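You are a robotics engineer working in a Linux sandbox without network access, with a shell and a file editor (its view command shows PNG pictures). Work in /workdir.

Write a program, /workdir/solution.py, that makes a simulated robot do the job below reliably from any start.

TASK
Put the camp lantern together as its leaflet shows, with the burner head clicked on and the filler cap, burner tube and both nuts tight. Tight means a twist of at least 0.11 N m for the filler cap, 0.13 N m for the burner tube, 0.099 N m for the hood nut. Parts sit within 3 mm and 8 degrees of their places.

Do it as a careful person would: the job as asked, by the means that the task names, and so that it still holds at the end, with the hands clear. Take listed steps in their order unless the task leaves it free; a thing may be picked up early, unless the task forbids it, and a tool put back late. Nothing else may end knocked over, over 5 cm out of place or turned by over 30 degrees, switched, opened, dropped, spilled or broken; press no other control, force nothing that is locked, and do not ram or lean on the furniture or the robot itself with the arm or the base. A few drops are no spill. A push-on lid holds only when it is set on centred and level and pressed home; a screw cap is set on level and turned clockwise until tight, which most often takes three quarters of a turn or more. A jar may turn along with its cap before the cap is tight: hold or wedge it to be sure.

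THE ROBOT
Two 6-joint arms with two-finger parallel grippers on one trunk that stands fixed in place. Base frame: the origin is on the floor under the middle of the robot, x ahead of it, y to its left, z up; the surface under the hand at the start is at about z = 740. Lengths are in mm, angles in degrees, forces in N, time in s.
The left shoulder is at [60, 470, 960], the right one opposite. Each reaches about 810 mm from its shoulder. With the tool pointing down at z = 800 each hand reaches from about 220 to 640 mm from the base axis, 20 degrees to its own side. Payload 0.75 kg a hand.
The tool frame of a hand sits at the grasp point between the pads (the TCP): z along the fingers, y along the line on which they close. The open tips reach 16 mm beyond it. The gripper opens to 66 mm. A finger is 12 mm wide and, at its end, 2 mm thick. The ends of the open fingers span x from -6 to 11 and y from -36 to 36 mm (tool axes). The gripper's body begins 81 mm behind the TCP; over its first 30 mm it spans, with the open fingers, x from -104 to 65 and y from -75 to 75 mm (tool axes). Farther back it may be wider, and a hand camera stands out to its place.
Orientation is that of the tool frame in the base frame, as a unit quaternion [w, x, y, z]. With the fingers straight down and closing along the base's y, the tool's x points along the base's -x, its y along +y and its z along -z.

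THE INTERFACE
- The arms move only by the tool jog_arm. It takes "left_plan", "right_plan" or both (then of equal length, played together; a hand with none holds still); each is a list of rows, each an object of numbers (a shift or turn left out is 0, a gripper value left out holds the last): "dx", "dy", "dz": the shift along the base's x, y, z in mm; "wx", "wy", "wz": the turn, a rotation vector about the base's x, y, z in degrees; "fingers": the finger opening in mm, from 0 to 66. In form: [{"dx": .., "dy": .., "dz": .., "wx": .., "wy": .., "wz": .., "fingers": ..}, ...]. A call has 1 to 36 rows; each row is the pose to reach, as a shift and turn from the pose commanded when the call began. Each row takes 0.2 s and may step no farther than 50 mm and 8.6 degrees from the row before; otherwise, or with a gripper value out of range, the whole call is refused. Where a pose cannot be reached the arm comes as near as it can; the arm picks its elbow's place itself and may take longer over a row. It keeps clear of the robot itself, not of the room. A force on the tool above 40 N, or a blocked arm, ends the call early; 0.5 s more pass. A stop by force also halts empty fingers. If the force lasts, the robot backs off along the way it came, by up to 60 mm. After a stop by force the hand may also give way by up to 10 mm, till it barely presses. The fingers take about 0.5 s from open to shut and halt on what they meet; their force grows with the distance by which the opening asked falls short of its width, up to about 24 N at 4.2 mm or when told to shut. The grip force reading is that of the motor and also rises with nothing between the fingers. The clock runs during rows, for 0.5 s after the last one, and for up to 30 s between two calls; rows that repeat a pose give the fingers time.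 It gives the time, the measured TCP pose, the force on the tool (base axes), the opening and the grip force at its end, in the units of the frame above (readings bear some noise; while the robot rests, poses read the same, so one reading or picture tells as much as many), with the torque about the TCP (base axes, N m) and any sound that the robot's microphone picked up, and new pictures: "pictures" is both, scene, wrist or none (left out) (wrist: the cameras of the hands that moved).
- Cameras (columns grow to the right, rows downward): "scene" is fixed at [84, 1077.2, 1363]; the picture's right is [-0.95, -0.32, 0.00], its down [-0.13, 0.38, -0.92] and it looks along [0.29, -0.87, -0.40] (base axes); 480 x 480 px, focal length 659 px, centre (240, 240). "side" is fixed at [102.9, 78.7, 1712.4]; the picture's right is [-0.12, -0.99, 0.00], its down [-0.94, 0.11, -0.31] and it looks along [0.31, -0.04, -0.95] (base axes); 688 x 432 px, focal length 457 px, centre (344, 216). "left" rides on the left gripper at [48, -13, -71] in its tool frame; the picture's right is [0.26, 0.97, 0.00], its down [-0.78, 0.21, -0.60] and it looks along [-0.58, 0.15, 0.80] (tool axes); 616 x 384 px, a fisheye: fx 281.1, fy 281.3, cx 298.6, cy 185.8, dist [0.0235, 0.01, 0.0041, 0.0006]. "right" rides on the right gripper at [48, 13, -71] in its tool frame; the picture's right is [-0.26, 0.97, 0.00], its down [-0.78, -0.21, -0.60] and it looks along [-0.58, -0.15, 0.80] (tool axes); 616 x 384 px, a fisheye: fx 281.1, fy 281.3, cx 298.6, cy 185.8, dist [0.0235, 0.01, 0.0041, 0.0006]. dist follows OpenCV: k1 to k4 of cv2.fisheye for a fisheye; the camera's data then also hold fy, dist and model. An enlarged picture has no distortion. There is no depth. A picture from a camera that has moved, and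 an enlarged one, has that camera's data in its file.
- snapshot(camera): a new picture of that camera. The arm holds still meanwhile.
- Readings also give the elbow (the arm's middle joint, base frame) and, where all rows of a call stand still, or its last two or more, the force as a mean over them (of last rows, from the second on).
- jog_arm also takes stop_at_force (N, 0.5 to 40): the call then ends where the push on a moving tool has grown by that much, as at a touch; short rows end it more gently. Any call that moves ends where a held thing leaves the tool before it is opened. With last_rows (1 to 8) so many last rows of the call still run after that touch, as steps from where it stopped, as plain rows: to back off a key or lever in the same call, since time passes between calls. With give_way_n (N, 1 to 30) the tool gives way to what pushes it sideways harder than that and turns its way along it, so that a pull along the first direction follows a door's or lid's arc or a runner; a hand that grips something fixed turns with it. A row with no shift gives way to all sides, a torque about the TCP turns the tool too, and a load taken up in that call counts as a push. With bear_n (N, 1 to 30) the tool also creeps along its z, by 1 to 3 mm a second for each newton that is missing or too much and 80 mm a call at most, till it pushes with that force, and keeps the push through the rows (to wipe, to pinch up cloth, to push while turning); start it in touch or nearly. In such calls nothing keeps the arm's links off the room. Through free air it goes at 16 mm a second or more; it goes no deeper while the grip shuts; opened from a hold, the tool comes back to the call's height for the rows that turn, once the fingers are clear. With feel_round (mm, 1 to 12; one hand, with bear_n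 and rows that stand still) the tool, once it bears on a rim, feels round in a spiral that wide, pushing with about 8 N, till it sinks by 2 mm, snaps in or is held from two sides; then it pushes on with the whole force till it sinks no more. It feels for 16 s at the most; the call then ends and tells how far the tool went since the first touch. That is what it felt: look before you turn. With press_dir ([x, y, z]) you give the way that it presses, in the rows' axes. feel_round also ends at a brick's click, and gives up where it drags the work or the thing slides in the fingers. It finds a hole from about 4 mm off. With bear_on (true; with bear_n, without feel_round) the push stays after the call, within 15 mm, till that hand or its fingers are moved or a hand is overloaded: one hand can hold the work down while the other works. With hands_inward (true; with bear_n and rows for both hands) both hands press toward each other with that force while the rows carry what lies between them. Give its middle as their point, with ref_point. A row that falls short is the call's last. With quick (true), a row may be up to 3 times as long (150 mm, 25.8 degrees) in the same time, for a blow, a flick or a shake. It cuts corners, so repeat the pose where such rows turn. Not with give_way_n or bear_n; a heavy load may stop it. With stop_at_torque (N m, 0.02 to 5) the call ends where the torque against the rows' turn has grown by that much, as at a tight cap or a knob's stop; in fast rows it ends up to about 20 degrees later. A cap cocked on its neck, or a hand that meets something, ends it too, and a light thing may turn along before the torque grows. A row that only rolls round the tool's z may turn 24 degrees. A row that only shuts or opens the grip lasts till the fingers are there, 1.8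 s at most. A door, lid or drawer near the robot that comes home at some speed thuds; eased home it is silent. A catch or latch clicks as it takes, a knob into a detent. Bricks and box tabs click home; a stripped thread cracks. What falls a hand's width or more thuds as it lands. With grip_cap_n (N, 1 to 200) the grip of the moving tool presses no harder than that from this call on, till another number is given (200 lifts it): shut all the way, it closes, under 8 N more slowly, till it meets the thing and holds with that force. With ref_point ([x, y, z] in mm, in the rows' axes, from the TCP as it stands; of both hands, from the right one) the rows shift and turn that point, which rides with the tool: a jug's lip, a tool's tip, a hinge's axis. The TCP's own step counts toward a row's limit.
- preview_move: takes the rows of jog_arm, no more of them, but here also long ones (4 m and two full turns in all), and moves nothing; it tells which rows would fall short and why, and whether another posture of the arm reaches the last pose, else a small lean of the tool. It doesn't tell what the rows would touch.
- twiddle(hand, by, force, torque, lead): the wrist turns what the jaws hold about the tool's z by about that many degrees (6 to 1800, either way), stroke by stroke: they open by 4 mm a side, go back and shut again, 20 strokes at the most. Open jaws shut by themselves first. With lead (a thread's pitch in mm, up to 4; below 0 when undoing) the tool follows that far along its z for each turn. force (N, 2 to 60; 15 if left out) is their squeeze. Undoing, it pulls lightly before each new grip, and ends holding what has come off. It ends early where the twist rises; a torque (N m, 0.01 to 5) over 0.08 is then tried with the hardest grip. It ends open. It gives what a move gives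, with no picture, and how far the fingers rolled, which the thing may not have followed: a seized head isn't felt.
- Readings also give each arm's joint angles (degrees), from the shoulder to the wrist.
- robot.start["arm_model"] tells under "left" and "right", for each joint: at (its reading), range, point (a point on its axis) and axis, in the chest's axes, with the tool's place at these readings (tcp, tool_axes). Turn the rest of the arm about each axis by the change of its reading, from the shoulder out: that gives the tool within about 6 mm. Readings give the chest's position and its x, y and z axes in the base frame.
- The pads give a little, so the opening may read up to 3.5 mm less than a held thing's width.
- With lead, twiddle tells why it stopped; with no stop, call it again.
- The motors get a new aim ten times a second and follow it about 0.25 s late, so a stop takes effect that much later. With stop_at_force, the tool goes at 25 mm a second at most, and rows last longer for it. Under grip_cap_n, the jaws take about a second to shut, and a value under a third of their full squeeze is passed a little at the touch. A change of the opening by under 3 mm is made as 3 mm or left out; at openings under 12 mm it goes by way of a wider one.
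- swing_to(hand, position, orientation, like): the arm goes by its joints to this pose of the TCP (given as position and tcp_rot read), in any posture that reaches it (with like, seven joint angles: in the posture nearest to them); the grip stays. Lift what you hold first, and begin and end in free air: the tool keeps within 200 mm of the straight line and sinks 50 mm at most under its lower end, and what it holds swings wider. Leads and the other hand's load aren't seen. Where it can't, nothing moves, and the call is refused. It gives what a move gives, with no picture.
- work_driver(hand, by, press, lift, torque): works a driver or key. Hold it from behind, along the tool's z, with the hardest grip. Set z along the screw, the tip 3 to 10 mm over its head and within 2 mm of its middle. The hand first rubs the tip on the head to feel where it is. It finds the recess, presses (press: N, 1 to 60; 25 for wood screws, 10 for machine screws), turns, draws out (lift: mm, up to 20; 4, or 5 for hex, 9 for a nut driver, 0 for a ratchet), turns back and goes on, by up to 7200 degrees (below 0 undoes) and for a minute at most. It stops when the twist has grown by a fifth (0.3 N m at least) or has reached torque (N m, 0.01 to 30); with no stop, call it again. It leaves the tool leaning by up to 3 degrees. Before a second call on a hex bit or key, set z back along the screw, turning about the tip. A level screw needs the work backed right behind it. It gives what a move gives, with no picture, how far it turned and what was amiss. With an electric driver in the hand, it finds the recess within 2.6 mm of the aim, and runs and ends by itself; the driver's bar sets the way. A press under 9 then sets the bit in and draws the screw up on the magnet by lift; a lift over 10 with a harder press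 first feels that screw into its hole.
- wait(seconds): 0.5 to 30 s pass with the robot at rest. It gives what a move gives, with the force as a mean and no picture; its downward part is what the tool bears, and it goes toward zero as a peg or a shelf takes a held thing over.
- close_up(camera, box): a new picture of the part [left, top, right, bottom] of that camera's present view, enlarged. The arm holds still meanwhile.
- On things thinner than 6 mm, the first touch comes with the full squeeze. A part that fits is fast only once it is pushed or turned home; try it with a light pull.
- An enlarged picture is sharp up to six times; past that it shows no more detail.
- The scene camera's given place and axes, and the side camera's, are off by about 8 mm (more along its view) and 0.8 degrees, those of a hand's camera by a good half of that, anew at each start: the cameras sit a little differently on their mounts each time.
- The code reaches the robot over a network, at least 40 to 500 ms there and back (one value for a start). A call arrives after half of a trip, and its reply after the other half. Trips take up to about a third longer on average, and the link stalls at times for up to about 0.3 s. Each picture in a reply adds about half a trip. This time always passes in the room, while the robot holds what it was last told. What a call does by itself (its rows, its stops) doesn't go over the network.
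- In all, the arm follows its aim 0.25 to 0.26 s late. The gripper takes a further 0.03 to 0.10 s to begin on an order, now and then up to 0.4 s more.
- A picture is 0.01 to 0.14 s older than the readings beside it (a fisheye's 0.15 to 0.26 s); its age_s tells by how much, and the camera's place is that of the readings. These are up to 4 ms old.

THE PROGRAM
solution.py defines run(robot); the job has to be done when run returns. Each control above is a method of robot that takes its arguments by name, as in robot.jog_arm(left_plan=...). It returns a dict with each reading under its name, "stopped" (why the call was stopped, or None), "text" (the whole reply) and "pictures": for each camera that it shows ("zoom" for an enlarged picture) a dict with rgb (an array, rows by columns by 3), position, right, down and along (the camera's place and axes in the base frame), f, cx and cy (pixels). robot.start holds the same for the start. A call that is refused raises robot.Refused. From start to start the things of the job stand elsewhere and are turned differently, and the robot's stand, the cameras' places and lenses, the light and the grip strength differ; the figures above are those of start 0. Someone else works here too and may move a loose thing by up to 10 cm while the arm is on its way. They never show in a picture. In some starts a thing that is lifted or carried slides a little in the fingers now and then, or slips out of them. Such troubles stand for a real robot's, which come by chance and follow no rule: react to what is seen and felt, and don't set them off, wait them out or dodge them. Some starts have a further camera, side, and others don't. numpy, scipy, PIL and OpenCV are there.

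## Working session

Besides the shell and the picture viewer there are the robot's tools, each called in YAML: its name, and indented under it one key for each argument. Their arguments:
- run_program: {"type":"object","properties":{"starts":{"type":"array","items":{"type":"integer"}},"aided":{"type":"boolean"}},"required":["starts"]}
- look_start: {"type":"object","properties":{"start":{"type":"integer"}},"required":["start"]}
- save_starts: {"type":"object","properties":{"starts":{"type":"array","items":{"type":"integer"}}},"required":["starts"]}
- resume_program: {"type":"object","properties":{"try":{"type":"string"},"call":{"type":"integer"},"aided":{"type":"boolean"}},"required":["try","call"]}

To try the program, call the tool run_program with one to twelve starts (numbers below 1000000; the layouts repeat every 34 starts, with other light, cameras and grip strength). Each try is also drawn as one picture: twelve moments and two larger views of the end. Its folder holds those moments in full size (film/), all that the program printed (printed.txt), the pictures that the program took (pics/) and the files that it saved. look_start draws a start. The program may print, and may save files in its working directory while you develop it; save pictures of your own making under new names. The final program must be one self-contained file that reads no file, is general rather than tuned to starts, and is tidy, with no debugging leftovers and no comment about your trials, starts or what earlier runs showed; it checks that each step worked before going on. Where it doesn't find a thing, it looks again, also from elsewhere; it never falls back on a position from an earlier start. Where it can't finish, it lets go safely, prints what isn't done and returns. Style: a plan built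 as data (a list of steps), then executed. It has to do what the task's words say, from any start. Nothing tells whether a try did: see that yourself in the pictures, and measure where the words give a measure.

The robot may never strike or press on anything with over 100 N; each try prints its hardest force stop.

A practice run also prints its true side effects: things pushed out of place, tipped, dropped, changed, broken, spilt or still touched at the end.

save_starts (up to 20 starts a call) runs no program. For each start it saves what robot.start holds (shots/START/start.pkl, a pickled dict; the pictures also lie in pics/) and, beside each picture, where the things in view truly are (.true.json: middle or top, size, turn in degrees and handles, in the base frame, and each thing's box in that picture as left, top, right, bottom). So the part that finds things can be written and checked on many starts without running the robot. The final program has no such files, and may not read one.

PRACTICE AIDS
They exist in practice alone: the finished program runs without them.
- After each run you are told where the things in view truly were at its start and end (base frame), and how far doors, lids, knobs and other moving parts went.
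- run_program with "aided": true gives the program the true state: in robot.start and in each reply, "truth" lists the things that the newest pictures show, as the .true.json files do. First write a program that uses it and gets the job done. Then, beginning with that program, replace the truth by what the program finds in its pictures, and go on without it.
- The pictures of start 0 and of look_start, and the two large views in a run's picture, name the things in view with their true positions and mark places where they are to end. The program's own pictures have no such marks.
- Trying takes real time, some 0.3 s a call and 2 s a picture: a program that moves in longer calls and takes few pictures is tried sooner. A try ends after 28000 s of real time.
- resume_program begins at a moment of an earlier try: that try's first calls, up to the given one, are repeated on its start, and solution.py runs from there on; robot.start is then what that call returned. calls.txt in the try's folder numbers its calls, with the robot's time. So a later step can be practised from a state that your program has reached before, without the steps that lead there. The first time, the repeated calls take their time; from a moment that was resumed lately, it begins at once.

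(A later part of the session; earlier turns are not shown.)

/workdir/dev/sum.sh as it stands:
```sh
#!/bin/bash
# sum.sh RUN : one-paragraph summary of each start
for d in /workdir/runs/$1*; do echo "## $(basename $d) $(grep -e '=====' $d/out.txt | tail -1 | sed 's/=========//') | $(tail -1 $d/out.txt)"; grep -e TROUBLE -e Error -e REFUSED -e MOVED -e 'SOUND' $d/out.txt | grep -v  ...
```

run_program:
  starts: [110,111,112,113,114,115,116,117,118,119,120,121]

```text
start 110: the program ran to its end; ended at 1596 s after 1174 calls; force stops 0; side effects: none; picture: runs/038_start110/film.png
truly, at the start (base frame, mm): pump plunger middle [402.0, 301.0, 770.0], turned -106.0 degrees; slotted collar middle [687.0, 277.0, 754.0], turned -65.0 degrees; lantern frame middle [364.0, -49.0, 782.0], turned -106.0 degrees; hard mantle middle [543.0, 140.0, 754.0], turned -64.0 degrees; glass globe middle [502.0, -97.0, 774.0], turned -59.0 degrees; lantern hood middle [615.0, -130.0, 748.0], turned -102.0 degrees; filler cap middle [386.0, 246.0, 774.0], turned -106.0 degrees; burner tube middle [369.0, 190.0, 781.0], turned -106.0 degrees; burner head middle [442.0, 169.0, 774.0], turned -106.0 degrees; hood nut middle [475.0, 280.0, 777.0], turned -106.0 degrees; hood nut middle [458.0, 224.0, 777.0], turned -106.0 degrees; drilled parts block middle [422.0, 235.0, 757.0], turned -106.0 degrees; lantern tank middle [523.0, 50.0, 789.0], turned -90.0 degrees; friction plate middle [460.0, -388.0, 754.0], turned -76.0 degrees
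truly, at the end (base frame, mm): pump plunger middle [322.0, 101.0, 786.0], turned -175.0 degrees; slotted collar middle [303.0, 65.0, 806.0], turned 29.0 degrees; lantern frame middle [303.0, 65.0, 862.0], turned -117.0 degrees; hard mantle middle [303.0, 65.0, 867.0], turned -152.0 degrees; glass globe middle [303.0, 65.0, 857.0], turned -38.0 degrees; lantern hood middle [616.0, -129.0, 748.0], turned -102.0 degrees; filler cap middle [284.0, 29.0, 800.0], turned 174.0 degrees; burner tube middle [303.0, 65.0, 842.0], turned 169.0 degrees; burner head middle [303.0, 65.0, 857.0], turned 174.0 degrees; hood nut middle [476.0, 279.0, 777.0], turned -107.0 degrees; hood nut middle [459.0, 224.0, 777.0], turned -107.0 degrees; friction plate middle [460.0, -388.0, 754.0], turned -76.0 degrees; drilled parts block middle [423.0, 235.0, 757.0], turned -107.0 degrees; long plate rest middle [460.0, -460.0, 746.0], turned -90.0 degrees; friction plate middle [460.0, -532.0, 754.0], turned -90.0 degrees; lantern tank middle [297.0, 68.0, 789.0], turned -117.0 degrees
put on the hood: the hood does not go in
put on the hood: the hood does not go in
put on the hood: the hood does not go down
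put on the hood: the hood does not go down
Not done: put on the hood; run down the first nut; screw on the second nut; tighten the first nut; tighten the second nut; take the hands away

start 111: the program ran to its end; ended at 1027 s after 669 calls; force stops 0; side effects: none; picture: runs/038_start111/film.png
truly, at the start (base frame, mm): pump plunger middle [387.0, 280.0, 770.0], turned -91.0 degrees; slotted collar middle [563.0, 283.0, 754.0], turned -79.0 degrees; lantern frame middle [465.0, -99.0, 782.0], turned -88.0 degrees; hard mantle middle [572.0, 169.0, 754.0], turned -120.0 degrees; glass globe middle [462.0, -222.0, 774.0], turned -80.0 degrees; lantern hood middle [633.0, -164.0, 748.0], turned -85.0 degrees; filler cap middle [387.0, 222.0, 774.0], turned -91.0 degrees; burner tube middle [386.0, 164.0, 781.0], turned -91.0 degrees; burner head middle [462.0, 163.0, 774.0], turned -91.0 degrees; hood nut middle [463.0, 279.0, 777.0], turned -91.0 degrees; hood nut middle [463.0, 221.0, 777.0], turned -91.0 degrees; drilled parts block middle [425.0, 221.0, 757.0], turned -91.0 degrees; lantern tank middle [523.0, 50.0, 789.0], turned -90.0 degrees; friction plate middle [460.0, -388.0, 754.0], turned -76.0 degrees
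truly, at the end (base frame, mm): pump plunger middle [323.0, 89.0, 786.0], turned -150.0 degrees; slotted collar middle [308.0, 50.0, 806.0], turned -150.0 degrees; lantern frame middle [308.0, 51.0, 862.0], turned -108.0 degrees; hard mantle middle [572.0, 169.0, 754.0], turned -120.0 degrees; glass globe middle [462.0, -222.0, 774.0], turned -80.0 degrees; lantern hood middle [633.0, -164.0, 748.0], turned -85.0 degrees; filler cap middle [294.0, 12.0, 800.0], turned -168.0 degrees; burner tube middle [438.0, 231.0, 781.0], turned -130.0 degrees; burner head middle [462.0, 163.0, 774.0], turned -91.0 degrees; hood nut middle [463.0, 279.0, 777.0], turned -91.0 degrees; hood nut middle [463.0, 221.0, 777.0], turned -91.0 degrees; friction plate middle [460.0, -388.0, 754.0], turned -76.0 degrees; drilled parts block middle [425.0, 221.0, 757.0], turned -91.0 degrees; long plate rest middle [460.0, -460.0, 746.0], turned -90.0 degrees; friction plate middle [460.0, -532.0, 754.0], turned -90.0 degrees; lantern tank middle [302.0, 53.0, 789.0], turned -110.0 degrees
put on the frame: stopped in row 7 (right hand): the held thing left the tool; the commanded pose is now the measured one
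screw on the burner tube: tube
screw on the burner tube: cannot find the block
screw on the burner tube: tube
screw on the burner tube: cannot find the block
Not done: screw on the burner tube; click on the burner head; put on the mantle; put on the globe; put on the hood; run down the first nut; screw on the second nut; tighten the first nut; tighten the second nut; take the hands away

start 112: the program ran to its end; ended at 1579 s after 1177 calls; force stops 0; side effects: none; picture: runs/038_start112/film.png
truly, at the start (base frame, mm): pump plunger middle [411.0, 269.0, 770.0], turned -58.0 degrees; slotted collar middle [707.0, 288.0, 754.0], turned -82.0 degrees; lantern frame middle [503.0, -103.0, 782.0], turned -112.0 degrees; hard mantle middle [678.0, 219.0, 754.0], turned -101.0 degrees; glass globe middle [508.0, -213.0, 774.0], turned -101.0 degrees; lantern hood middle [653.0, -164.0, 748.0], turned -80.0 degrees; filler cap middle [442.0, 220.0, 774.0], turned -58.0 degrees; burner tube middle [473.0, 171.0, 781.0], turned -58.0 degrees; burner head middle [538.0, 211.0, 774.0], turned -58.0 degrees; hood nut middle [476.0, 310.0, 777.0], turned -58.0 degrees; hood nut middle [507.0, 261.0, 777.0], turned -58.0 degrees; drilled parts block middle [474.0, 240.0, 757.0], turned -58.0 degrees; lantern tank middle [573.0, 50.0, 789.0], turned -90.0 degrees; friction plate middle [510.0, -388.0, 754.0], turned -76.0 degrees
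truly, at the end (base frame, mm): pump plunger middle [314.0, 87.0, 786.0], turned -129.0 degrees; slotted collar middle [295.0, 51.0, 806.0], turned -7.0 degrees; lantern frame middle [296.0, 50.0, 862.0], turned -118.0 degrees; hard mantle middle [296.0, 50.0, 867.0], turned -18.0 degrees; glass globe middle [296.0, 50.0, 857.0], turned -62.0 degrees; lantern hood middle [653.0, -166.0, 748.0], turned -80.0 degrees; filler cap middle [277.0, 14.0, 800.0], turned -148.0 degrees; burner tube middle [296.0, 50.0, 842.0], turned -149.0 degrees; burner head middle [296.0, 50.0, 857.0], turned -148.0 degrees; hood nut middle [476.0, 310.0, 777.0], turned -58.0 degrees; hood nut middle [507.0, 261.0, 777.0], turned -58.0 degrees; friction plate middle [510.0, -388.0, 754.0], turned -76.0 degrees; drilled parts block middle [475.0, 240.0, 757.0], turned -58.0 degrees; long plate rest middle [510.0, -460.0, 746.0], turned -90.0 degrees; friction plate middle [510.0, -532.0, 754.0], turned -90.0 degrees; lantern tank middle [290.0, 54.0, 789.0], turned -117.0 degrees
click on the burner head: the fingers closed to 25 mm on the head
put on the hood: the hood does not go in
put on the hood: the hood does not go in
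put on the hood: the hood does not go in
put on the hood: the hood does not go in
Not done: put on the hood; run down the first nut; screw on the second nut; tighten the first nut; tighten the second nut; take the hands away

start 113: the program ran to its end; ended at 1582 s after 1150 calls; force stops 0; side effects: none; picture: runs/038_start113/film.png
truly, at the start (base frame, mm): pump plunger middle [430.0, 296.0, 770.0], turned -110.0 degrees; slotted collar middle [659.0, 289.0, 754.0], turned -88.0 degrees; lantern frame middle [502.0, -90.0, 782.0], turned -67.0 degrees; hard mantle middle [578.0, 224.0, 754.0], turned -86.0 degrees; glass globe middle [504.0, -222.0, 774.0], turned -103.0 degrees; lantern hood middle [632.0, -134.0, 748.0], turned -103.0 degrees; filler cap middle [410.0, 242.0, 774.0], turned -110.0 degrees; burner tube middle [390.0, 187.0, 781.0], turned -110.0 degrees; burner head middle [462.0, 161.0, 774.0], turned -110.0 degrees; hood nut middle [501.0, 270.0, 777.0], turned -110.0 degrees; hood nut middle [482.0, 216.0, 777.0], turned -110.0 degrees; drilled parts block middle [446.0, 229.0, 757.0], turned -110.0 degrees; lantern tank middle [573.0, 50.0, 789.0], turned -90.0 degrees
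truly, at the end (base frame, mm): pump plunger middle [319.0, 84.0, 786.0], turned 178.0 degrees; slotted collar middle [303.0, 46.0, 806.0], turned -161.0 degrees; lantern frame middle [304.0, 46.0, 862.0], turned -112.0 degrees; hard mantle middle [303.0, 45.0, 867.0], turned -179.0 degrees; glass globe middle [304.0, 46.0, 857.0], turned -56.0 degrees; lantern hood middle [630.0, -133.0, 748.0], turned -103.0 degrees; filler cap middle [288.0, 8.0, 800.0], turned 178.0 degrees; burner tube middle [303.0, 46.0, 842.0], turned 162.0 degrees; burner head middle [303.0, 46.0, 857.0], turned 178.0 degrees; hood nut middle [501.0, 270.0, 777.0], turned -110.0 degrees; hood nut middle [481.0, 216.0, 777.0], turned -110.0 degrees; drilled parts block middle [446.0, 229.0, 757.0], turned -110.0 degrees; friction plate middle [510.0, -388.0, 754.0], turned -76.0 degrees; long plate rest middle [510.0, -460.0, 746.0], turned -90.0 degrees; friction plate middle [510.0, -532.0, 754.0], turned -90.0 degrees; lantern tank middle [297.0, 49.0, 789.0], turned -112.0 degrees
put on the hood: the hood does not go in
put on the hood: the hood does not go in
put on the hood: the hood does not go in
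put on the hood: the hood does not go in
Not done: put on the hood; run down the first nut; screw on the second nut; tighten the first nut; tighten the second nut; take the hands away

start 114: the program ran to its end; ended at 2696 s after 1703 calls; force stops 0; side effects: none; picture: runs/038_start114/film.png
truly, at the start (base frame, mm): pump plunger middle [505.0, 297.0, 770.0], turned -97.0 degrees; slotted collar middle [674.0, 284.0, 754.0], turned -74.0 degrees; lantern frame middle [547.0, -97.0, 782.0], turned -83.0 degrees; hard mantle middle [690.0, 108.0, 754.0], turned -75.0 degrees; glass globe middle [443.0, -176.0, 774.0], turned -71.0 degrees; lantern hood middle [682.0, -143.0, 748.0], turned -88.0 degrees; filler cap middle [497.0, 239.0, 774.0], turned -97.0 degrees; burner tube middle [490.0, 182.0, 781.0], turned -97.0 degrees; burner head middle [565.0, 172.0, 774.0], turned -97.0 degrees; hood nut middle [580.0, 287.0, 777.0], turned -97.0 degrees; hood nut middle [573.0, 229.0, 777.0], turned -97.0 degrees; lantern tank middle [573.0, 50.0, 789.0], turned -90.0 degrees; drilled parts block middle [535.0, 234.0, 757.0], turned -97.0 degrees
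truly, at the end (base frame, mm): pump plunger middle [326.0, 99.0, 786.0], turned -170.0 degrees; slotted collar middle [310.0, 60.0, 806.0], turned -137.0 degrees; lantern frame middle [311.0, 60.0, 862.0], turned -111.0 degrees; hard mantle middle [311.0, 61.0, 867.0], turned -175.0 degrees; glass globe middle [311.0, 61.0, 857.0], turned -41.0 degrees; lantern hood middle [311.0, 61.0, 899.0], turned -111.0 degrees; filler cap middle [296.0, 22.0, 800.0], turned -177.0 degrees; burner tube middle [311.0, 60.0, 842.0], turned 166.0 degrees; burner head middle [311.0, 60.0, 857.0], turned -170.0 degrees; hood nut middle [324.0, 95.0, 904.0], turned 144.0 degrees; hood nut middle [297.0, 26.0, 904.0], turned 126.0 degrees; friction plate middle [510.0, -388.0, 754.0], turned -76.0 degrees; long plate rest middle [510.0, -460.0, 746.0], turned -90.0 degrees; friction plate middle [510.0, -532.0, 754.0], turned -90.0 degrees; drilled parts block middle [533.0, 235.0, 757.0], turned -97.0 degrees; lantern tank middle [304.0, 63.0, 789.0], turned -112.0 degrees
put on the globe: the globe does not sit in its place
put on the hood: the hood does not go in
put on the hood: the hood does not go in

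start 115: the program ran to its end; ended at 1902 s after 1211 calls; force stops 0; side effects: none; picture: runs/038_start115/film.png
truly, at the start (base frame, mm): pump plunger middle [420.0, 289.0, 770.0], turned -81.0 degrees; slotted collar middle [594.0, 286.0, 754.0], turned -90.0 degrees; lantern frame middle [460.0, -84.0, 782.0], turned -88.0 degrees; hard mantle middle [689.0, 156.0, 754.0], turned -101.0 degrees; glass globe middle [495.0, -209.0, 774.0], turned -101.0 degrees; lantern hood middle [622.0, -153.0, 748.0], turned -136.0 degrees; filler cap middle [429.0, 232.0, 774.0], turned -81.0 degrees; burner tube middle [438.0, 175.0, 781.0], turned -81.0 degrees; burner head middle [513.0, 187.0, 774.0], turned -81.0 degrees; hood nut middle [495.0, 301.0, 777.0], turned -81.0 degrees; hood nut middle [504.0, 244.0, 777.0], turned -81.0 degrees; drilled parts block middle [467.0, 238.0, 757.0], turned -81.0 degrees; lantern tank middle [573.0, 50.0, 789.0], turned -90.0 degrees; friction plate middle [510.0, -388.0, 754.0], turned -76.0 degrees
truly, at the end (base frame, mm): pump plunger middle [323.0, 89.0, 786.0], turned -148.0 degrees; slotted collar middle [309.0, 51.0, 806.0], turned -149.0 degrees; lantern frame middle [310.0, 51.0, 862.0], turned -110.0 degrees; hard mantle middle [310.0, 50.0, 867.0], turned -180.0 degrees; glass globe middle [309.0, 51.0, 857.0], turned -54.0 degrees; lantern hood middle [631.0, -150.0, 748.0], turned -136.0 degrees; filler cap middle [296.0, 12.0, 800.0], turned -159.0 degrees; burner tube middle [310.0, 51.0, 842.0], turned -173.0 degrees; burner head middle [310.0, 51.0, 857.0], turned -160.0 degrees; hood nut middle [495.0, 301.0, 777.0], turned -81.0 degrees; hood nut middle [504.0, 244.0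, 777.0], turned -81.0 degrees; drilled parts block middle [467.0, 238.0, 757.0], turned -81.0 degrees; friction plate middle [510.0, -388.0, 754.0], turned -76.0 degrees; long plate rest middle [510.0, -460.0, 746.0], turned -90.0 degrees; friction plate middle [510.0, -532.0, 754.0], turned -90.0 degrees; lantern tank middle [304.0, 53.0, 789.0], turned -110.0 degrees
put on the hood: the hood does not go in
put on the hood: the hood does not go in
put on the hood: the hood does not go in
put on the hood: the hood does not go in
Not done: put on the hood; run down the first nut; screw on the second nut; tighten the first nut; tighten the second nut; take the hands away
put the part back: stopped in row 21 (right hand): the held thing left the tool; the commanded pose is now the measured one

start 116: the program ran to its end; ended at 2958 s after 1670 calls; force stops 0; side effects: none; picture: runs/038_start116/film.png
truly, at the start (base frame, mm): pump plunger middle [400.0, 256.0, 770.0], turned -100.0 degrees; slotted collar middle [601.0, 236.0, 754.0], turned -72.0 degrees; lantern frame middle [388.0, -80.0, 782.0], turned -105.0 degrees; hard mantle middle [641.0, 59.0, 754.0], turned -118.0 degrees; glass globe middle [507.0, -261.0, 774.0], turned -96.0 degrees; lantern hood middle [597.0, -151.0, 748.0], turned -102.0 degrees; filler cap middle [389.0, 199.0, 774.0], turned -100.0 degrees; burner tube middle [379.0, 142.0, 781.0], turned -100.0 degrees; burner head middle [454.0, 128.0, 774.0], turned -100.0 degrees; hood nut middle [474.0, 242.0, 777.0], turned -100.0 degrees; hood nut middle [464.0, 185.0, 777.0], turned -100.0 degrees; drilled parts block middle [427.0, 192.0, 757.0], turned -100.0 degrees; lantern tank middle [523.0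, 0.0, 789.0], turned -90.0 degrees; friction plate middle [460.0, -438.0, 754.0], turned -76.0 degrees
truly, at the end (base frame, mm): pump plunger middle [326.0, 82.0, 786.0], turned -161.0 degrees; slotted collar middle [312.0, 44.0, 806.0], turned -135.0 degrees; lantern frame middle [312.0, 44.0, 862.0], turned -110.0 degrees; hard mantle middle [313.0, 44.0, 867.0], turned 164.0 degrees; glass globe middle [312.0, 43.0, 857.0], turned -45.0 degrees; lantern hood middle [313.0, 45.0, 899.0], turned -110.0 degrees; filler cap middle [298.0, 6.0, 800.0], turned -169.0 degrees; burner tube middle [312.0, 44.0, 842.0], turned 68.0 degrees; burner head middle [312.0, 44.0, 857.0], turned -170.0 degrees; hood nut middle [325.0, 79.0, 904.0], turned 154.0 degrees; hood nut middle [300.0, 10.0, 904.0], turned 131.0 degrees; friction plate middle [460.0, -438.0, 754.0], turned -76.0 degrees; long plate rest middle [460.0, -510.0, 746.0], turned -90.0 degrees; drilled parts block middle [426.0, 192.0, 757.0], turned -100.0 degrees; friction plate middle [460.0, -582.0, 754.0], turned -90.0 degrees; lantern tank middle [306.0, 46.0, 789.0], turned -110.0 degrees
put on the mantle: mantle

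start 117: the program ran to its end; ended at 1737 s after 1142 calls; force stops 0; side effects: none; picture: runs/038_start117/film.png
truly, at the start (base frame, mm): pump plunger middle [364.0, 236.0, 770.0], turned -80.0 degrees; slotted collar middle [556.0, 171.0, 754.0], turned -111.0 degrees; lantern frame middle [397.0, -134.0, 782.0], turned -68.0 degrees; hard mantle middle [660.0, 49.0, 754.0], turned -104.0 degrees; glass globe middle [586.0, -302.0, 774.0], turned -97.0 degrees; lantern hood middle [544.0, -180.0, 748.0], turned -82.0 degrees; filler cap middle [374.0, 179.0, 774.0], turned -80.0 degrees; burner tube middle [384.0, 122.0, 781.0], turned -80.0 degrees; burner head middle [459.0, 135.0, 774.0], turned -80.0 degrees; hood nut middle [439.0, 249.0, 777.0], turned -80.0 degrees; hood nut middle [449.0, 192.0, 777.0], turned -80.0 degrees; drilled parts block middle [411.0, 185.0, 757.0], turned -80.0 degrees; lantern tank middle [523.0, 0.0, 789.0], turned -90.0 degrees
truly, at the end (base frame, mm): pump plunger middle [299.0, 79.0, 786.0], turned -130.0 degrees; slotted collar middle [283.0, 41.0, 806.0], turned -162.0 degrees; lantern frame middle [283.0, 42.0, 862.0], turned -113.0 degrees; hard mantle middle [283.0, 40.0, 867.0], turned 174.0 degrees; glass globe middle [283.0, 41.0, 857.0], turned -51.0 degrees; lantern hood middle [544.0, -180.0, 748.0], turned -90.0 degrees; filler cap middle [267.0, 4.0, 800.0], turned -152.0 degrees; burner tube middle [283.0, 41.0, 842.0], turned -157.0 degrees; burner head middle [283.0, 41.0, 857.0], turned -148.0 degrees; hood nut middle [439.0, 249.0, 777.0], turned -80.0 degrees; hood nut middle [449.0, 192.0, 777.0], turned -80.0 degrees; friction plate middle [460.0, -438.0, 754.0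], turned -76.0 degrees; long plate rest middle [460.0, -510.0, 746.0], turned -90.0 degrees; drilled parts block middle [411.0, 186.0, 757.0], turned -80.0 degrees; friction plate middle [460.0, -582.0, 754.0], turned -90.0 degrees; lantern tank middle [277.0, 44.0, 789.0], turned -113.0 degrees
put on the collar: collar
put on the hood: the hood does not go in
put on the hood: the hood does not go down
put on the hood: the hood does not go down
put on the hood: the hood does not go down
Not done: put on the hood; run down the first nut; screw on the second nut; tighten the first nut; tighten the second nut; take the hands away

start 118: the program ran to its end; ended at 382 s after 220 calls; force stops 0; side effects: none; picture: runs/038_start118/film.png
truly, at the start (base frame, mm): pump plunger middle [420.0, 240.0, 770.0], turned -85.0 degrees; slotted collar middle [601.0, 252.0, 754.0], turned -98.0 degrees; lantern frame middle [360.0, -82.0, 782.0], turned -50.0 degrees; hard mantle middle [587.0, 175.0, 754.0], turned -79.0 degrees; glass globe middle [454.0, -205.0, 774.0], turned -119.0 degrees; lantern hood middle [588.0, -207.0, 748.0], turned -85.0 degrees; filler cap middle [425.0, 182.0, 774.0], turned -85.0 degrees; burner tube middle [431.0, 124.0, 781.0], turned -85.0 degrees; burner head middle [506.0, 131.0, 774.0], turned -85.0 degrees; hood nut middle [495.0, 247.0, 777.0], turned -85.0 degrees; hood nut middle [501.0, 189.0, 777.0], turned -85.0 degrees; lantern tank middle [523.0, 0.0, 789.0], turned -90.0 degrees; drilled parts block middle [463.0, 186.0, 757.0], turned -85.0 degrees; friction plate middle [460.0, -438.0, 754.0], turned -76.0 degrees
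truly, at the end (base frame, mm): pump plunger middle [420.0, 240.0, 770.0], turned -85.0 degrees; slotted collar middle [601.0, 252.0, 754.0], turned -98.0 degrees; lantern frame middle [360.0, -82.0, 782.0], turned -50.0 degrees; hard mantle middle [587.0, 175.0, 754.0], turned -79.0 degrees; glass globe middle [454.0, -205.0, 774.0], turned -119.0 degrees; lantern hood middle [588.0, -207.0, 748.0], turned -85.0 degrees; filler cap middle [470.0, 169.0, 774.0], turned -81.0 degrees; burner tube middle [431.0, 124.0, 781.0], turned -85.0 degrees; burner head middle [506.0, 131.0, 774.0], turned -85.0 degrees; hood nut middle [495.0, 247.0, 777.0], turned -85.0 degrees; hood nut middle [501.0, 189.0, 777.0], turned -85.0 degrees; friction plate middle [460.0, -438.0, 754.0], turned -76.0 degrees; long plate rest middle [460.0, -510.0, 746.0], turned -90.0 degrees; drilled parts block middle [463.0, 186.0, 757.0], turned -85.0 degrees; friction plate middle [460.0, -582.0, 754.0], turned -90.0 degrees; lantern tank middle [302.0, 48.0, 789.0], turned -109.0 degrees
screw on the filler cap: cap
screw on the filler cap: cap
screw on the filler cap: cap
screw on the filler cap: cap
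Not done: screw on the filler cap; put in the pump plunger; put on the collar; put on the frame; screw on the burner tube; click on the burner head; put on the mantle; put on the globe; put on the hood; run down the first nut; screw on the second nut; tighten the first nut; tighten the second nut; take the hands away

start 119: the program ran to its end; ended at 3124 s after 1629 calls; force stops 0; side effects: none; picture: runs/038_start119/film.png
truly, at the start (base frame, mm): pump plunger middle [425.0, 250.0, 770.0], turned -77.0 degrees; slotted collar middle [684.0, 218.0, 754.0], turned -105.0 degrees; lantern frame middle [390.0, -27.0, 782.0], turned -82.0 degrees; hard mantle middle [630.0, 56.0, 754.0], turned -62.0 degrees; glass globe middle [479.0, -242.0, 774.0], turned -87.0 degrees; lantern hood middle [609.0, -130.0, 748.0], turned -95.0 degrees; filler cap middle [438.0, 194.0, 774.0], turned -77.0 degrees; burner tube middle [450.0, 137.0, 781.0], turned -77.0 degrees; burner head middle [525.0, 154.0, 774.0], turned -77.0 degrees; hood nut middle [499.0, 267.0, 777.0], turned -77.0 degrees; hood nut middle [512.0, 210.0, 777.0], turned -77.0 degrees; lantern tank middle [523.0, 0.0, 789.0], turned -90.0 degrees; drilled parts block middle [475.0, 202.0, 757.0], turned -77.0 degrees; friction plate middle [460.0, -438.0, 754.0], turned -76.0 degrees
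truly, at the end (base frame, mm): pump plunger middle [309.0, 114.0, 786.0], turned -138.0 degrees; slotted collar middle [292.0, 77.0, 806.0], turned -13.0 degrees; lantern frame middle [291.0, 78.0, 862.0], turned -117.0 degrees; hard mantle middle [291.0, 78.0, 867.0], turned 30.0 degrees; glass globe middle [291.0, 77.0, 857.0], turned -48.0 degrees; lantern hood middle [292.0, 78.0, 899.0], turned -117.0 degrees; filler cap middle [274.0, 41.0, 800.0], turned -165.0 degrees; burner tube middle [292.0, 78.0, 842.0], turned -168.0 degrees; burner head middle [292.0, 78.0, 857.0], turned -156.0 degrees; hood nut middle [308.0, 111.0, 904.0], turned -180.0 degrees; hood nut middle [275.0, 45.0, 904.0], turned 130.0 degrees; friction plate middle [460.0, -438.0, 754.0], turned -76.0 degrees; long plate rest middle [460.0, -510.0, 746.0], turned -90.0 degrees; drilled parts block middle [474.0, 203.0, 757.0], turned -77.0 degrees; friction plate middle [460.0, -582.0, 754.0], turned -90.0 degrees; lantern tank middle [285.0, 81.0, 789.0], turned -116.0 degrees

start 120: the program ran to its end; ended at 3054 s after 1712 calls; force stops 0; side effects: none; picture: runs/038_start120/film.png
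truly, at the start (base frame, mm): pump plunger middle [380.0, 242.0, 770.0], turned -99.0 degrees; slotted collar middle [581.0, 289.0, 754.0], turned -67.0 degrees; lantern frame middle [441.0, -91.0, 782.0], turned -103.0 degrees; hard mantle middle [691.0, 158.0, 754.0], turned -60.0 degrees; glass globe middle [624.0, -249.0, 774.0], turned -64.0 degrees; lantern hood middle [590.0, -97.0, 748.0], turned -64.0 degrees; filler cap middle [371.0, 185.0, 774.0], turned -99.0 degrees; burner tube middle [362.0, 127.0, 781.0], turned -99.0 degrees; burner head middle [437.0, 115.0, 774.0], turned -99.0 degrees; hood nut middle [455.0, 230.0, 777.0], turned -99.0 degrees; hood nut middle [446.0, 172.0, 777.0], turned -99.0 degrees; drilled parts block middle [408.0, 179.0, 757.0], turned -99.0 degrees; lantern tank middle [573.0, 50.0, 789.0], turned -90.0 degrees; friction plate middle [510.0, -388.0, 754.0], turned -76.0 degrees
truly, at the end (base frame, mm): pump plunger middle [294.0, 80.0, 786.0], turned -161.0 degrees; slotted collar middle [280.0, 42.0, 806.0], turned -137.0 degrees; lantern frame middle [281.0, 42.0, 862.0], turned -112.0 degrees; hard mantle middle [281.0, 42.0, 867.0], turned -151.0 degrees; glass globe middle [280.0, 42.0, 857.0], turned -11.0 degrees; lantern hood middle [280.0, 42.0, 899.0], turned -112.0 degrees; filler cap middle [266.0, 4.0, 800.0], turned -167.0 degrees; burner tube middle [280.0, 42.0, 842.0], turned 148.0 degrees; burner head middle [280.0, 42.0, 857.0], turned -169.0 degrees; hood nut middle [294.0, 77.0, 904.0], turned 145.0 degrees; hood nut middle [267.0, 8.0, 904.0], turned 141.0 degrees; friction plate middle [510.0, -388.0, 754.0], turned -76.0 degrees; drilled parts block middle [408.0, 179.0, 757.0], turned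 -99.0 degrees; long plate rest middle [510.0, -460.0, 746.0], turned -90.0 degrees; friction plate middle [510.0, -532.0, 754.0], turned -90.0 degrees; lantern tank middle [274.0, 44.0, 789.0], turned -110.0 degrees
put on the globe: cannot see the globe in the fingers
put on the globe: cannot see the globe in the fingers

start 121: the program ran to its end; ended at 1064 s after 683 calls; force stops 0; side effects: none; picture: runs/038_start121/film.png
truly, at the start (base frame, mm): pump plunger middle [372.0, 196.0, 770.0], turned -89.0 degrees; slotted collar middle [588.0, 244.0, 754.0], turned -84.0 degrees; lantern frame middle [411.0, -118.0, 782.0], turned -62.0 degrees; hard mantle middle [640.0, 172.0, 754.0], turned -56.0 degrees; glass globe middle [556.0, -136.0, 774.0], turned -111.0 degrees; lantern hood middle [665.0, -200.0, 748.0], turned -101.0 degrees; filler cap middle [373.0, 138.0, 774.0], turned -89.0 degrees; burner tube middle [375.0, 80.0, 781.0], turned -89.0 degrees; burner head middle [451.0, 81.0, 774.0], turned -89.0 degrees; hood nut middle [448.0, 197.0, 777.0], turned -89.0 degrees; hood nut middle [449.0, 139.0, 777.0], turned -89.0 degrees; drilled parts block middle [411.0, 138.0, 757.0], turned -89.0 degrees; lantern tank middle [573.0, 0.0, 789.0], turned -90.0 degrees
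truly, at the end (base frame, mm): pump plunger middle [296.0, 46.0, 786.0], turned -129.0 degrees; slotted collar middle [282.0, 8.0, 806.0], turned -133.0 degrees; lantern frame middle [282.0, 8.0, 862.0], turned -110.0 degrees; hard mantle middle [640.0, 172.0, 754.0], turned -56.0 degrees; glass globe middle [556.0, -136.0, 774.0], turned -111.0 degrees; lantern hood middle [665.0, -200.0, 748.0], turned -101.0 degrees; filler cap middle [269.0, -31.0, 800.0], turned -147.0 degrees; burner tube middle [380.0, 160.0, 781.0], turned -55.0 degrees; burner head middle [451.0, 81.0, 774.0], turned -89.0 degrees; hood nut middle [448.0, 197.0, 777.0], turned -89.0 degrees; hood nut middle [450.0, 139.0, 777.0], turned -89.0 degrees; friction plate middle [510.0, -438.0, 754.0], turned -76.0 degrees; long plate rest middle [510.0, -510.0, 746.0], turned -90.0 degrees; drilled parts block middle [412.0, 138.0, 757.0], turned -89.0 degrees; friction plate middle [510.0, -582.0, 754.0], turned -90.0 degrees
screw on the burner tube: tube
screw on the burner tube: cannot find the block
screw on the burner tube: tube
screw on the burner tube: cannot find the block
Not done: screw on the burner tube; click on the burner head; put on the mantle; put on the globe; put on the hood; run down the first nut; screw on the second nut; tighten the first nut; tighten the second nut; take the hands away
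```

```bash
cd /workdir; cat /tmp/p2.txt | tail -8 | cut -c1-200; dev/sum.sh 038 170 7
```

```text
3 [305  45] -20 collar:l35 mantle:l40 8s
12 [305  45] -20 mantle:l55 hood:r35 8s
15 [285  35] -20 mantle:l50 11s
33 [285  70] -20 collar:l35 mantle:l45 9s
## 038_start110 [1173 1588s]  take the hands away | [1174 1596s] END
1036 Trouble('the hood does not go in') | set_on 
1082 Trouble('the hood does not go in') | set_on 
1132 Trouble('the hood does not go down') | set_on 
## 038_start111 [668 1022s]  take the hands away | [669 1027s] END
395 Trouble('stopped in row 7 (right hand): the held thing left the tool') | send < follow < lift < take < _take2 < fetch 
479 Lost('tube') | see_again < reach_for < take < _take2 < fetch 
564 Trouble('cannot find the block') | find < recover < _recover 
577 Lost('tube') | see_again < reach_for < take < _take2 < fetch 
## 038_start112 [1176 1572s]  take the hands away | [1177 1579s] END
785 Trouble('the fingers closed to 25 mm on the head') | close_on < take < _take2 < fetch 
1023 Trouble('the hood does not go in') | set_on 
1069 Trouble('the hood does not go in') | set_on 
1112 Trouble('the hood does not go in') | set_on 
## 038_start113 [1149 1575s]  take the hands away | [1150 1582s] END
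1000 Trouble('the hood does not go in') | set_on 
1046 Trouble('the hood does not go in') | set_on 
1090 Trouble('the hood does not go in') | set_on 
## 038_start114 [1702 2690s]  take the hands away | [1703 2696s] END
923 Trouble('the globe does not sit in its place') | check 
1001 Trouble('the hood does not go in') | set_on 
1047 Trouble('the hood does not go in') | set_on 
## 038_start115 [1210 1898s]  take the hands away | [1211 1902s] END
1060 Trouble('the hood does not go in') | set_on 
1105 Trouble('the hood does not go in') | set_on 
1150 Trouble('the hood does not go in') | set_on 
1198 SOUND ['heard: thud'] ['stopped', 'text', 'time', 'heard', 'stopped in row 21 (right hand)', 'pictures']
1198 Trouble('stopped in row 21 (right hand): the held thing left the tool') | send < follow < fly < travel < put_down < put_back 
## 038_start116 [1669 2951s]  take the hands away | [1670 2958s] END
871 Lost('mantle') | see_again < reach_for < take < _take2 < fetch 
## 038_start117 [1141 1729s]  take the hands away | [1142 1736s] END
342 Lost('collar') | see_again < reach_for < take < _take2 < fetch 
1029 Trouble('the hood does not go in') | set_on 
1074 Trouble('the hood does not go down') | set_on 
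1096 Trouble('the hood does not go down') | set_on 
## 038_start118 [219 378s]  take the hands away | [220 382s] END
108 Lost('cap') | see_again < reach_for < take < _take2 < fetch 
153 Lost('cap') | see_again < reach_for < take < _take2 < fetch 
184 Lost('cap') | see_again < reach_for < take < _take2 < fetch 
## 038_start119 [1628 3117s]  take the hands away | [1629 3124s] END
121 MOVED frame right [345. -140.]
## 038_start120 [1711 3048s]  take the hands away | [1712 3054s] END
86 MOVED frame right [415. -165.]
1019 Trouble('cannot see the globe in the fingers') | see_load < set_on 
1027 Trouble('cannot see the globe in the fingers') | see_load < set_on 
## 038_start121 [682 1060s]  take the hands away | [683 1064s] END
101 MOVED frame right [405. -195.]
511 Lost('tube') | see_again < reach_for < take < _take2 < fetch 
588 Trouble('cannot find the block') | find < recover < _recover 
601 Lost('tube') | see_again < reach_for < take < _take2 < fetch 
```

```bash
cd /workdir; cat dev/o.sh; for s in 113; do awk '/===== put on the hood/{f=1} f' runs/038_start$s/out.txt | sed 's/  */ /g; s/\[ /[/g' | cut -c1-170 | head -100; done
```

```text
#!/bin/bash
# o.sh run [from-pattern]: compact log
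sed -n "/${2:-.}/,\$p" /workdir/runs/$1*/out.txt | grep -v -e offsets -e settle | sed 's/  */ /g; s/\[ /[/g; s/ \]/]/g' | cut -c1-${3:-170}
[932 1318s] ========= put on the hood
[932 1318s] CHECKPOINT hood
[933 1320s] grip 58 -> 57.7 0.0
[936 1324s] look tank share 0.80 n 318 at [311.13 38.03 740.09] -21.0 step [0.88 -5.38 0.08 -0.6 -0.61 -0.49]
[936 1324s] offsets right [-0.72 -0.77 0.91 2.47 -2.19 3.98] at [308.27 40.63 740. ]
[939 1329s] look tank share 0.65 n 672 at [309.53 40.94 738.93] -22.4 step [1.33 0.52 -1.07 -0.25 0.08 -0.19]
[939 1329s] offsets right [-0.67 -0.98 1.13 2.37 -2.4 4.15] at [309.37 41.63 740. ]
[941 1332s] look tank share 0.62 n 241 at [309.39 41.16 739.71] 6.2 step [-0. -0.48 -0.29 0.01 -0.02 28.61]
[941 1332s] offsets right [-0.69 -1. 1.11 2.41 -2.36 4.09] at [309.42 41.09 740. ]
[943 1334s] look seat frame share 0.37 n 685 at [309.8 41.88 819.73] 8.9 step 
[943 1334s] SEAT frame [0.47 0.74 -0.27] tilt [-0.35 0.51] yaw 2.7 share 0.37
[943 1334s] take hood right lean 30 at [642.95 -122.27]
[944 1336s] grip 58 -> 57.7 0.1
[947 1342s] look hood share 0.91 n 245 at [637.94 -133.08 743.75] -13.2 step [-5.08 -10.9 3.75 0.62 -0.48 -1.05]
[947 1342s] offsets right [-0.46 -0.18 -0.06 1.87 -1.35 4.45] at [636.16 -133.01 740. ]
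[950 1347s] look hood share 0.89 n 522 at [637.14 -132.12 740.24] -12.8 step [1.01 0.9 0.24 -0.07 0.18 0.15]
[950 1347s] offsets right [-0.51 -0.01 -0.27 1.97 -1.45 4.24] at [638.31 -131.96 740. ]
[955 1356s] alight [-0.3 0.3 -0.9] [-0.3 -0.5 0.5]
[956 1358s] grip 0 -> 40.6 23.5
[959 1361s] look held hood share 0.82 n 402 at [634.68 -133.71 756.38] -12.6 step 
[959 1361s] held hood [3.96 -0.19 19.03] [-28.37 0.7 -49.78]
[962 1369s] look held hood share 0.87 n 400 at [310.54 43.19 936.54] 6.1 step 
[962 1369s] held hood [3.97 -0.32 19.04] [-28.36 0.65 -49.79]
[965 1374s] to 168.3 -> 166.6 [0.1 -0.4] tilt [-0.2 0.3] Fz 1.4
[966 1375s] to 166.3 -> 165.8 [-0. -0.4] tilt [-0.2 0.2] Fz 2.4
[967 1376s] to 165.0 -> 165.7 [-0. -0.4] tilt [-0.2 0.2] Fz 4.3
[968 1377s] to 163.7 -> 165.7 [-0. -0.2] tilt [-0.2 0.2] Fz 3.6
[969 1378s] to 162.4 -> 166.0 [0.5 1. ] tilt [-0.3 -0.1] Fz 4.9
[970 1379s] to 161.1 -> 166.0 [0.6 1. ] tilt [-0.4 -0.2] Fz 6.4
[971 1380s] to 159.5 -> 166.0 [0.5 0.8] tilt [-0.3 -0.1] Fz 7.2
[972 1381s] to 159.5 -> 165.9 [0.2 0.2] tilt [-0.2 0.3] Fz 6.0
[973 1382s] to 159.5 -> 165.9 [-1. 0.1] tilt [-0.2 0.3] Fz 8.0
[974 1383s] to 159.5 -> 165.9 [-1.1 -0.2] tilt [-0.1 0.3] Fz 5.3
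[975 1384s] to 159.5 -> 165.9 [-0.2 -1. ] tilt [-0.1 0.2] Fz 8.4
[976 1385s] to 159.5 -> 165.9 [-0.1 -0.9] tilt [-0.1 0.2] Fz 6.2
[977 1386s] to 159.5 -> 165.9 [1.1 -0.8] tilt [-0.1 0.2] Fz 7.1
[978 1387s] to 159.5 -> 165.9 [1.2 -0.6] tilt [-0.1 0.2] Fz 6.8
[979 1388s] to 159.5 -> 165.9 [2.3 1.3] tilt [-0.3 -0.1] Fz 6.1
[980 1389s] to 159.5 -> 165.9 [2.2 1.2] tilt [-0.5 0.1] Fz 8.9
[981 1390s] to 159.5 -> 165.7 [0. 1.2] tilt [-0.3 0.6] Fz 9.5
[982 1391s] to 159.5 -> 165.7 [-0.6 0.7] tilt [0.2 0.6] Fz 10.3
[983 1392s] to 159.5 -> 165.7 [-2.3 -0.4] tilt [0.3 0.9] Fz 9.5
[984 1393s] to 159.5 -> 165.8 [-2.2 -0.3] tilt [0.3 0.9] Fz 12.7
[985 1394s] to 159.5 -> 165.5 [-3.2 -0.4] tilt [0.2 0.5] Fz 9.7
[986 1396s] to 159.5 -> 165.5 [0.2 0.3] tilt [-0.2 0.1] Fz 10.5
[987 1396s] to 159.5 -> 165.8 [1.4 -0.7] tilt [-0.2 -0.3] Fz 7.7
[988 1398s] to 159.5 -> 165.8 [1.5 -0.7] tilt [-0.3 -0.3] Fz 10.4
[989 1398s] to 159.5 -> 165.7 [3.1 -1.3] tilt [-0.4 -0.1] Fz 8.1
[990 1400s] to 159.5 -> 165.7 [3. -1.2] tilt [-0.6 -0.2] Fz 7.6
[991 1400s] to 159.5 -> 165.6 [0.8 0.9] tilt [-0.6 0. ] Fz 7.9
[992 1402s] to 159.5 -> 165.6 [-0.9 0.3] tilt [-0.3 0.5] Fz 6.6
[993 1402s] to 159.5 -> 165.7 [-0.6 1.5] tilt [-0.2 0.6] Fz 7.8
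[994 1404s] to 159.5 -> 165.6 [-0.7 1.3] tilt [-0.2 0.7] Fz 8.3
[995 1405s] to 159.5 -> 165.4 [-2.1 2.1] tilt [-0.1 1. ] Fz 9.3
[996 1406s] to 159.5 -> 165.5 [-2. 1.2] tilt [0.1 1.2] Fz 9.3
[997 1407s] to 159.5 -> 165.5 [-3.6 1.6] tilt [0.4 1.2] Fz 9.9
[998 1408s] to 159.5 -> 165.5 [-3.3 0.1] tilt [0.8 1.3] Fz 10.8
[999 1409s] to 159.5 -> 165.1 [2. -2.5] tilt [0.7 0.9] Fz 11.5
[1000 1410s] to 159.5 -> 165.1 [2.2 -2.4] tilt [0.6 0.8] Fz 10.6
[1000 1410s] TROUBLE Trouble('the hood does not go in') | set_on < carry_out
[1000 1410s] right hood gap 40.2 at [311.17 32.41 928.7 ]
[1006 1416s] look held hood share 0.87 n 389 at [309.09 39.54 928.96] 10.0 step 
[1006 1416s] held hood [3.47 -0.3 18.39] [-27.55 0.67 -50.24]
[1009 1421s] to 170.4 -> 168.7 [0. -0.2] tilt [0.4 0.2] Fz 2.7
[1010 1422s] to 168.4 -> 168.3 [-0.1 -0.4] tilt [0.4 0.2] Fz 1.6
[1011 1423s] to 167.1 -> 166.4 [0.2 -0.6] tilt [0.5 0.4] Fz -0.4
[1012 1424s] to 165.8 -> 166.3 [0.3 -0.5] tilt [0.5 0.4] Fz 2.7
[1013 1425s] to 164.5 -> 166.3 [-0.1 0.2] tilt [0.5 0.3] Fz 2.4
[1014 1426s] to 163.2 -> 166.1 [-0. 1.1] tilt [0.3 0.1] Fz 3.6
[1015 1427s] to 161.9 -> 165.9 [0.1 1.3] tilt [0.3 0. ] Fz 5.3
[1016 1428s] to 160.6 -> 165.8 [0.1 1.2] tilt [0.2 0.2] Fz 6.2
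[1017 1429s] to 159.5 -> 166.1 [-0.6 0.3] tilt [0.5 0.4] Fz 5.9
[1018 1430s] to 159.5 -> 166.1 [-0.6 0.2] tilt [0.6 0.5] Fz 4.5
[1019 1431s] to 159.5 -> 166.1 [-1.6 0.2] tilt [0.5 0.5] Fz 6.9
[1020 1432s] to 159.5 -> 166.0 [-0.9 0.3] tilt [0.6 0.4] Fz 7.8
[1021 1433s] to 159.5 -> 166.0 [0.3 -0.5] tilt [0.6 0.2] Fz 8.4
[1022 1434s] to 159.5 -> 165.9 [0.5 -0.5] tilt [0.6 0.2] Fz 9.3
[1023 1435s] to 159.5 -> 165.9 [1.8 -0.4] tilt [0.5 0.1] Fz 8.8
[1024 1436s] to 159.5 -> 165.9 [1.8 -0.4] tilt [0.4 0.2] Fz 8.4
[1025 1437s] to 159.5 -> 165.9 [2.1 0.2] tilt [0.4 0.4] Fz 5.8
[1026 1438s] to 159.5 -> 165.8 [2. 0.1] tilt [0.3 0.5] Fz 10.3
[1027 1439s] to 159.5 -> 165.9 [1.3 1.2] tilt [0.3 0.5] Fz 8.6
[1028 1440s] to 159.5 -> 165.8 [0.5 0.1] tilt [0.3 1. ] Fz 11.1
[1029 1441s] to 159.5 -> 165.8 [-1.7 -0.3] tilt [0.8 1.1] Fz 8.6
[1030 1442s] to 159.5 -> 165.9 [-1.6 -0.2] tilt [0.7 1. ] Fz 11.7
[1031 1443s] to 159.5 -> 165.8 [-2.4 0.4] tilt [0.4 0.5] Fz 12.3
[1032 1444s] to 159.5 -> 165.8 [-2.4 0.5] tilt [0.5 0.4] Fz 7.0
[1033 1446s] to 159.5 -> 165.7 [-0.8 -0.7] tilt [0.4 0.2] Fz 8.9
[1034 1446s] to 159.5 -> 165.7 [-0.7 -0.6] tilt [0.4 0.2] Fz 7.0
[1035 1448s] to 159.5 -> 165.7 [1. -1.2] tilt [0.4 0.2] Fz 7.6
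[1036 1448s] to 159.5 -> 165.7 [1.2 -0.9] tilt [0.5 0.1] Fz 8.5
[1037 1450s] to 159.5 -> 165.8 [2.7 0.2] tilt [0.3 0. ] Fz 10.0
[1038 1450s] to 159.5 -> 165.8 [2.8 0.4] tilt [0.2 -0. ] Fz 8.4
[1039 1452s] to 159.5 -> 165.7 [1.8 0.7] tilt [0.3 0.6] Fz 8.8
[1040 1453s] to 159.5 -> 165.6 [1.5 0.6] tilt [0.4 0.7] Fz 9.4
[1041 1454s] to 159.5 -> 165.5 [-0.6 0.6] tilt [0.6 1.2] Fz 9.9
[1042 1455s] to 159.5 -> 165.5 [-0.9 0.4] tilt [0.7 1.3] Fz 10.3
[1043 1456s] to 159.5 -> 165.5 [-2.5 1.1] tilt [0.7 1.3] Fz 10.8
[1044 1457s] to 159.5 -> 165.5 [-2.6 1. ] tilt [0.8 1.3] Fz 12.3
[1045 1458s] to 159.5 -> 165.5 [-3.9 0.2] tilt [1.1 1.2] Fz 10.4
```

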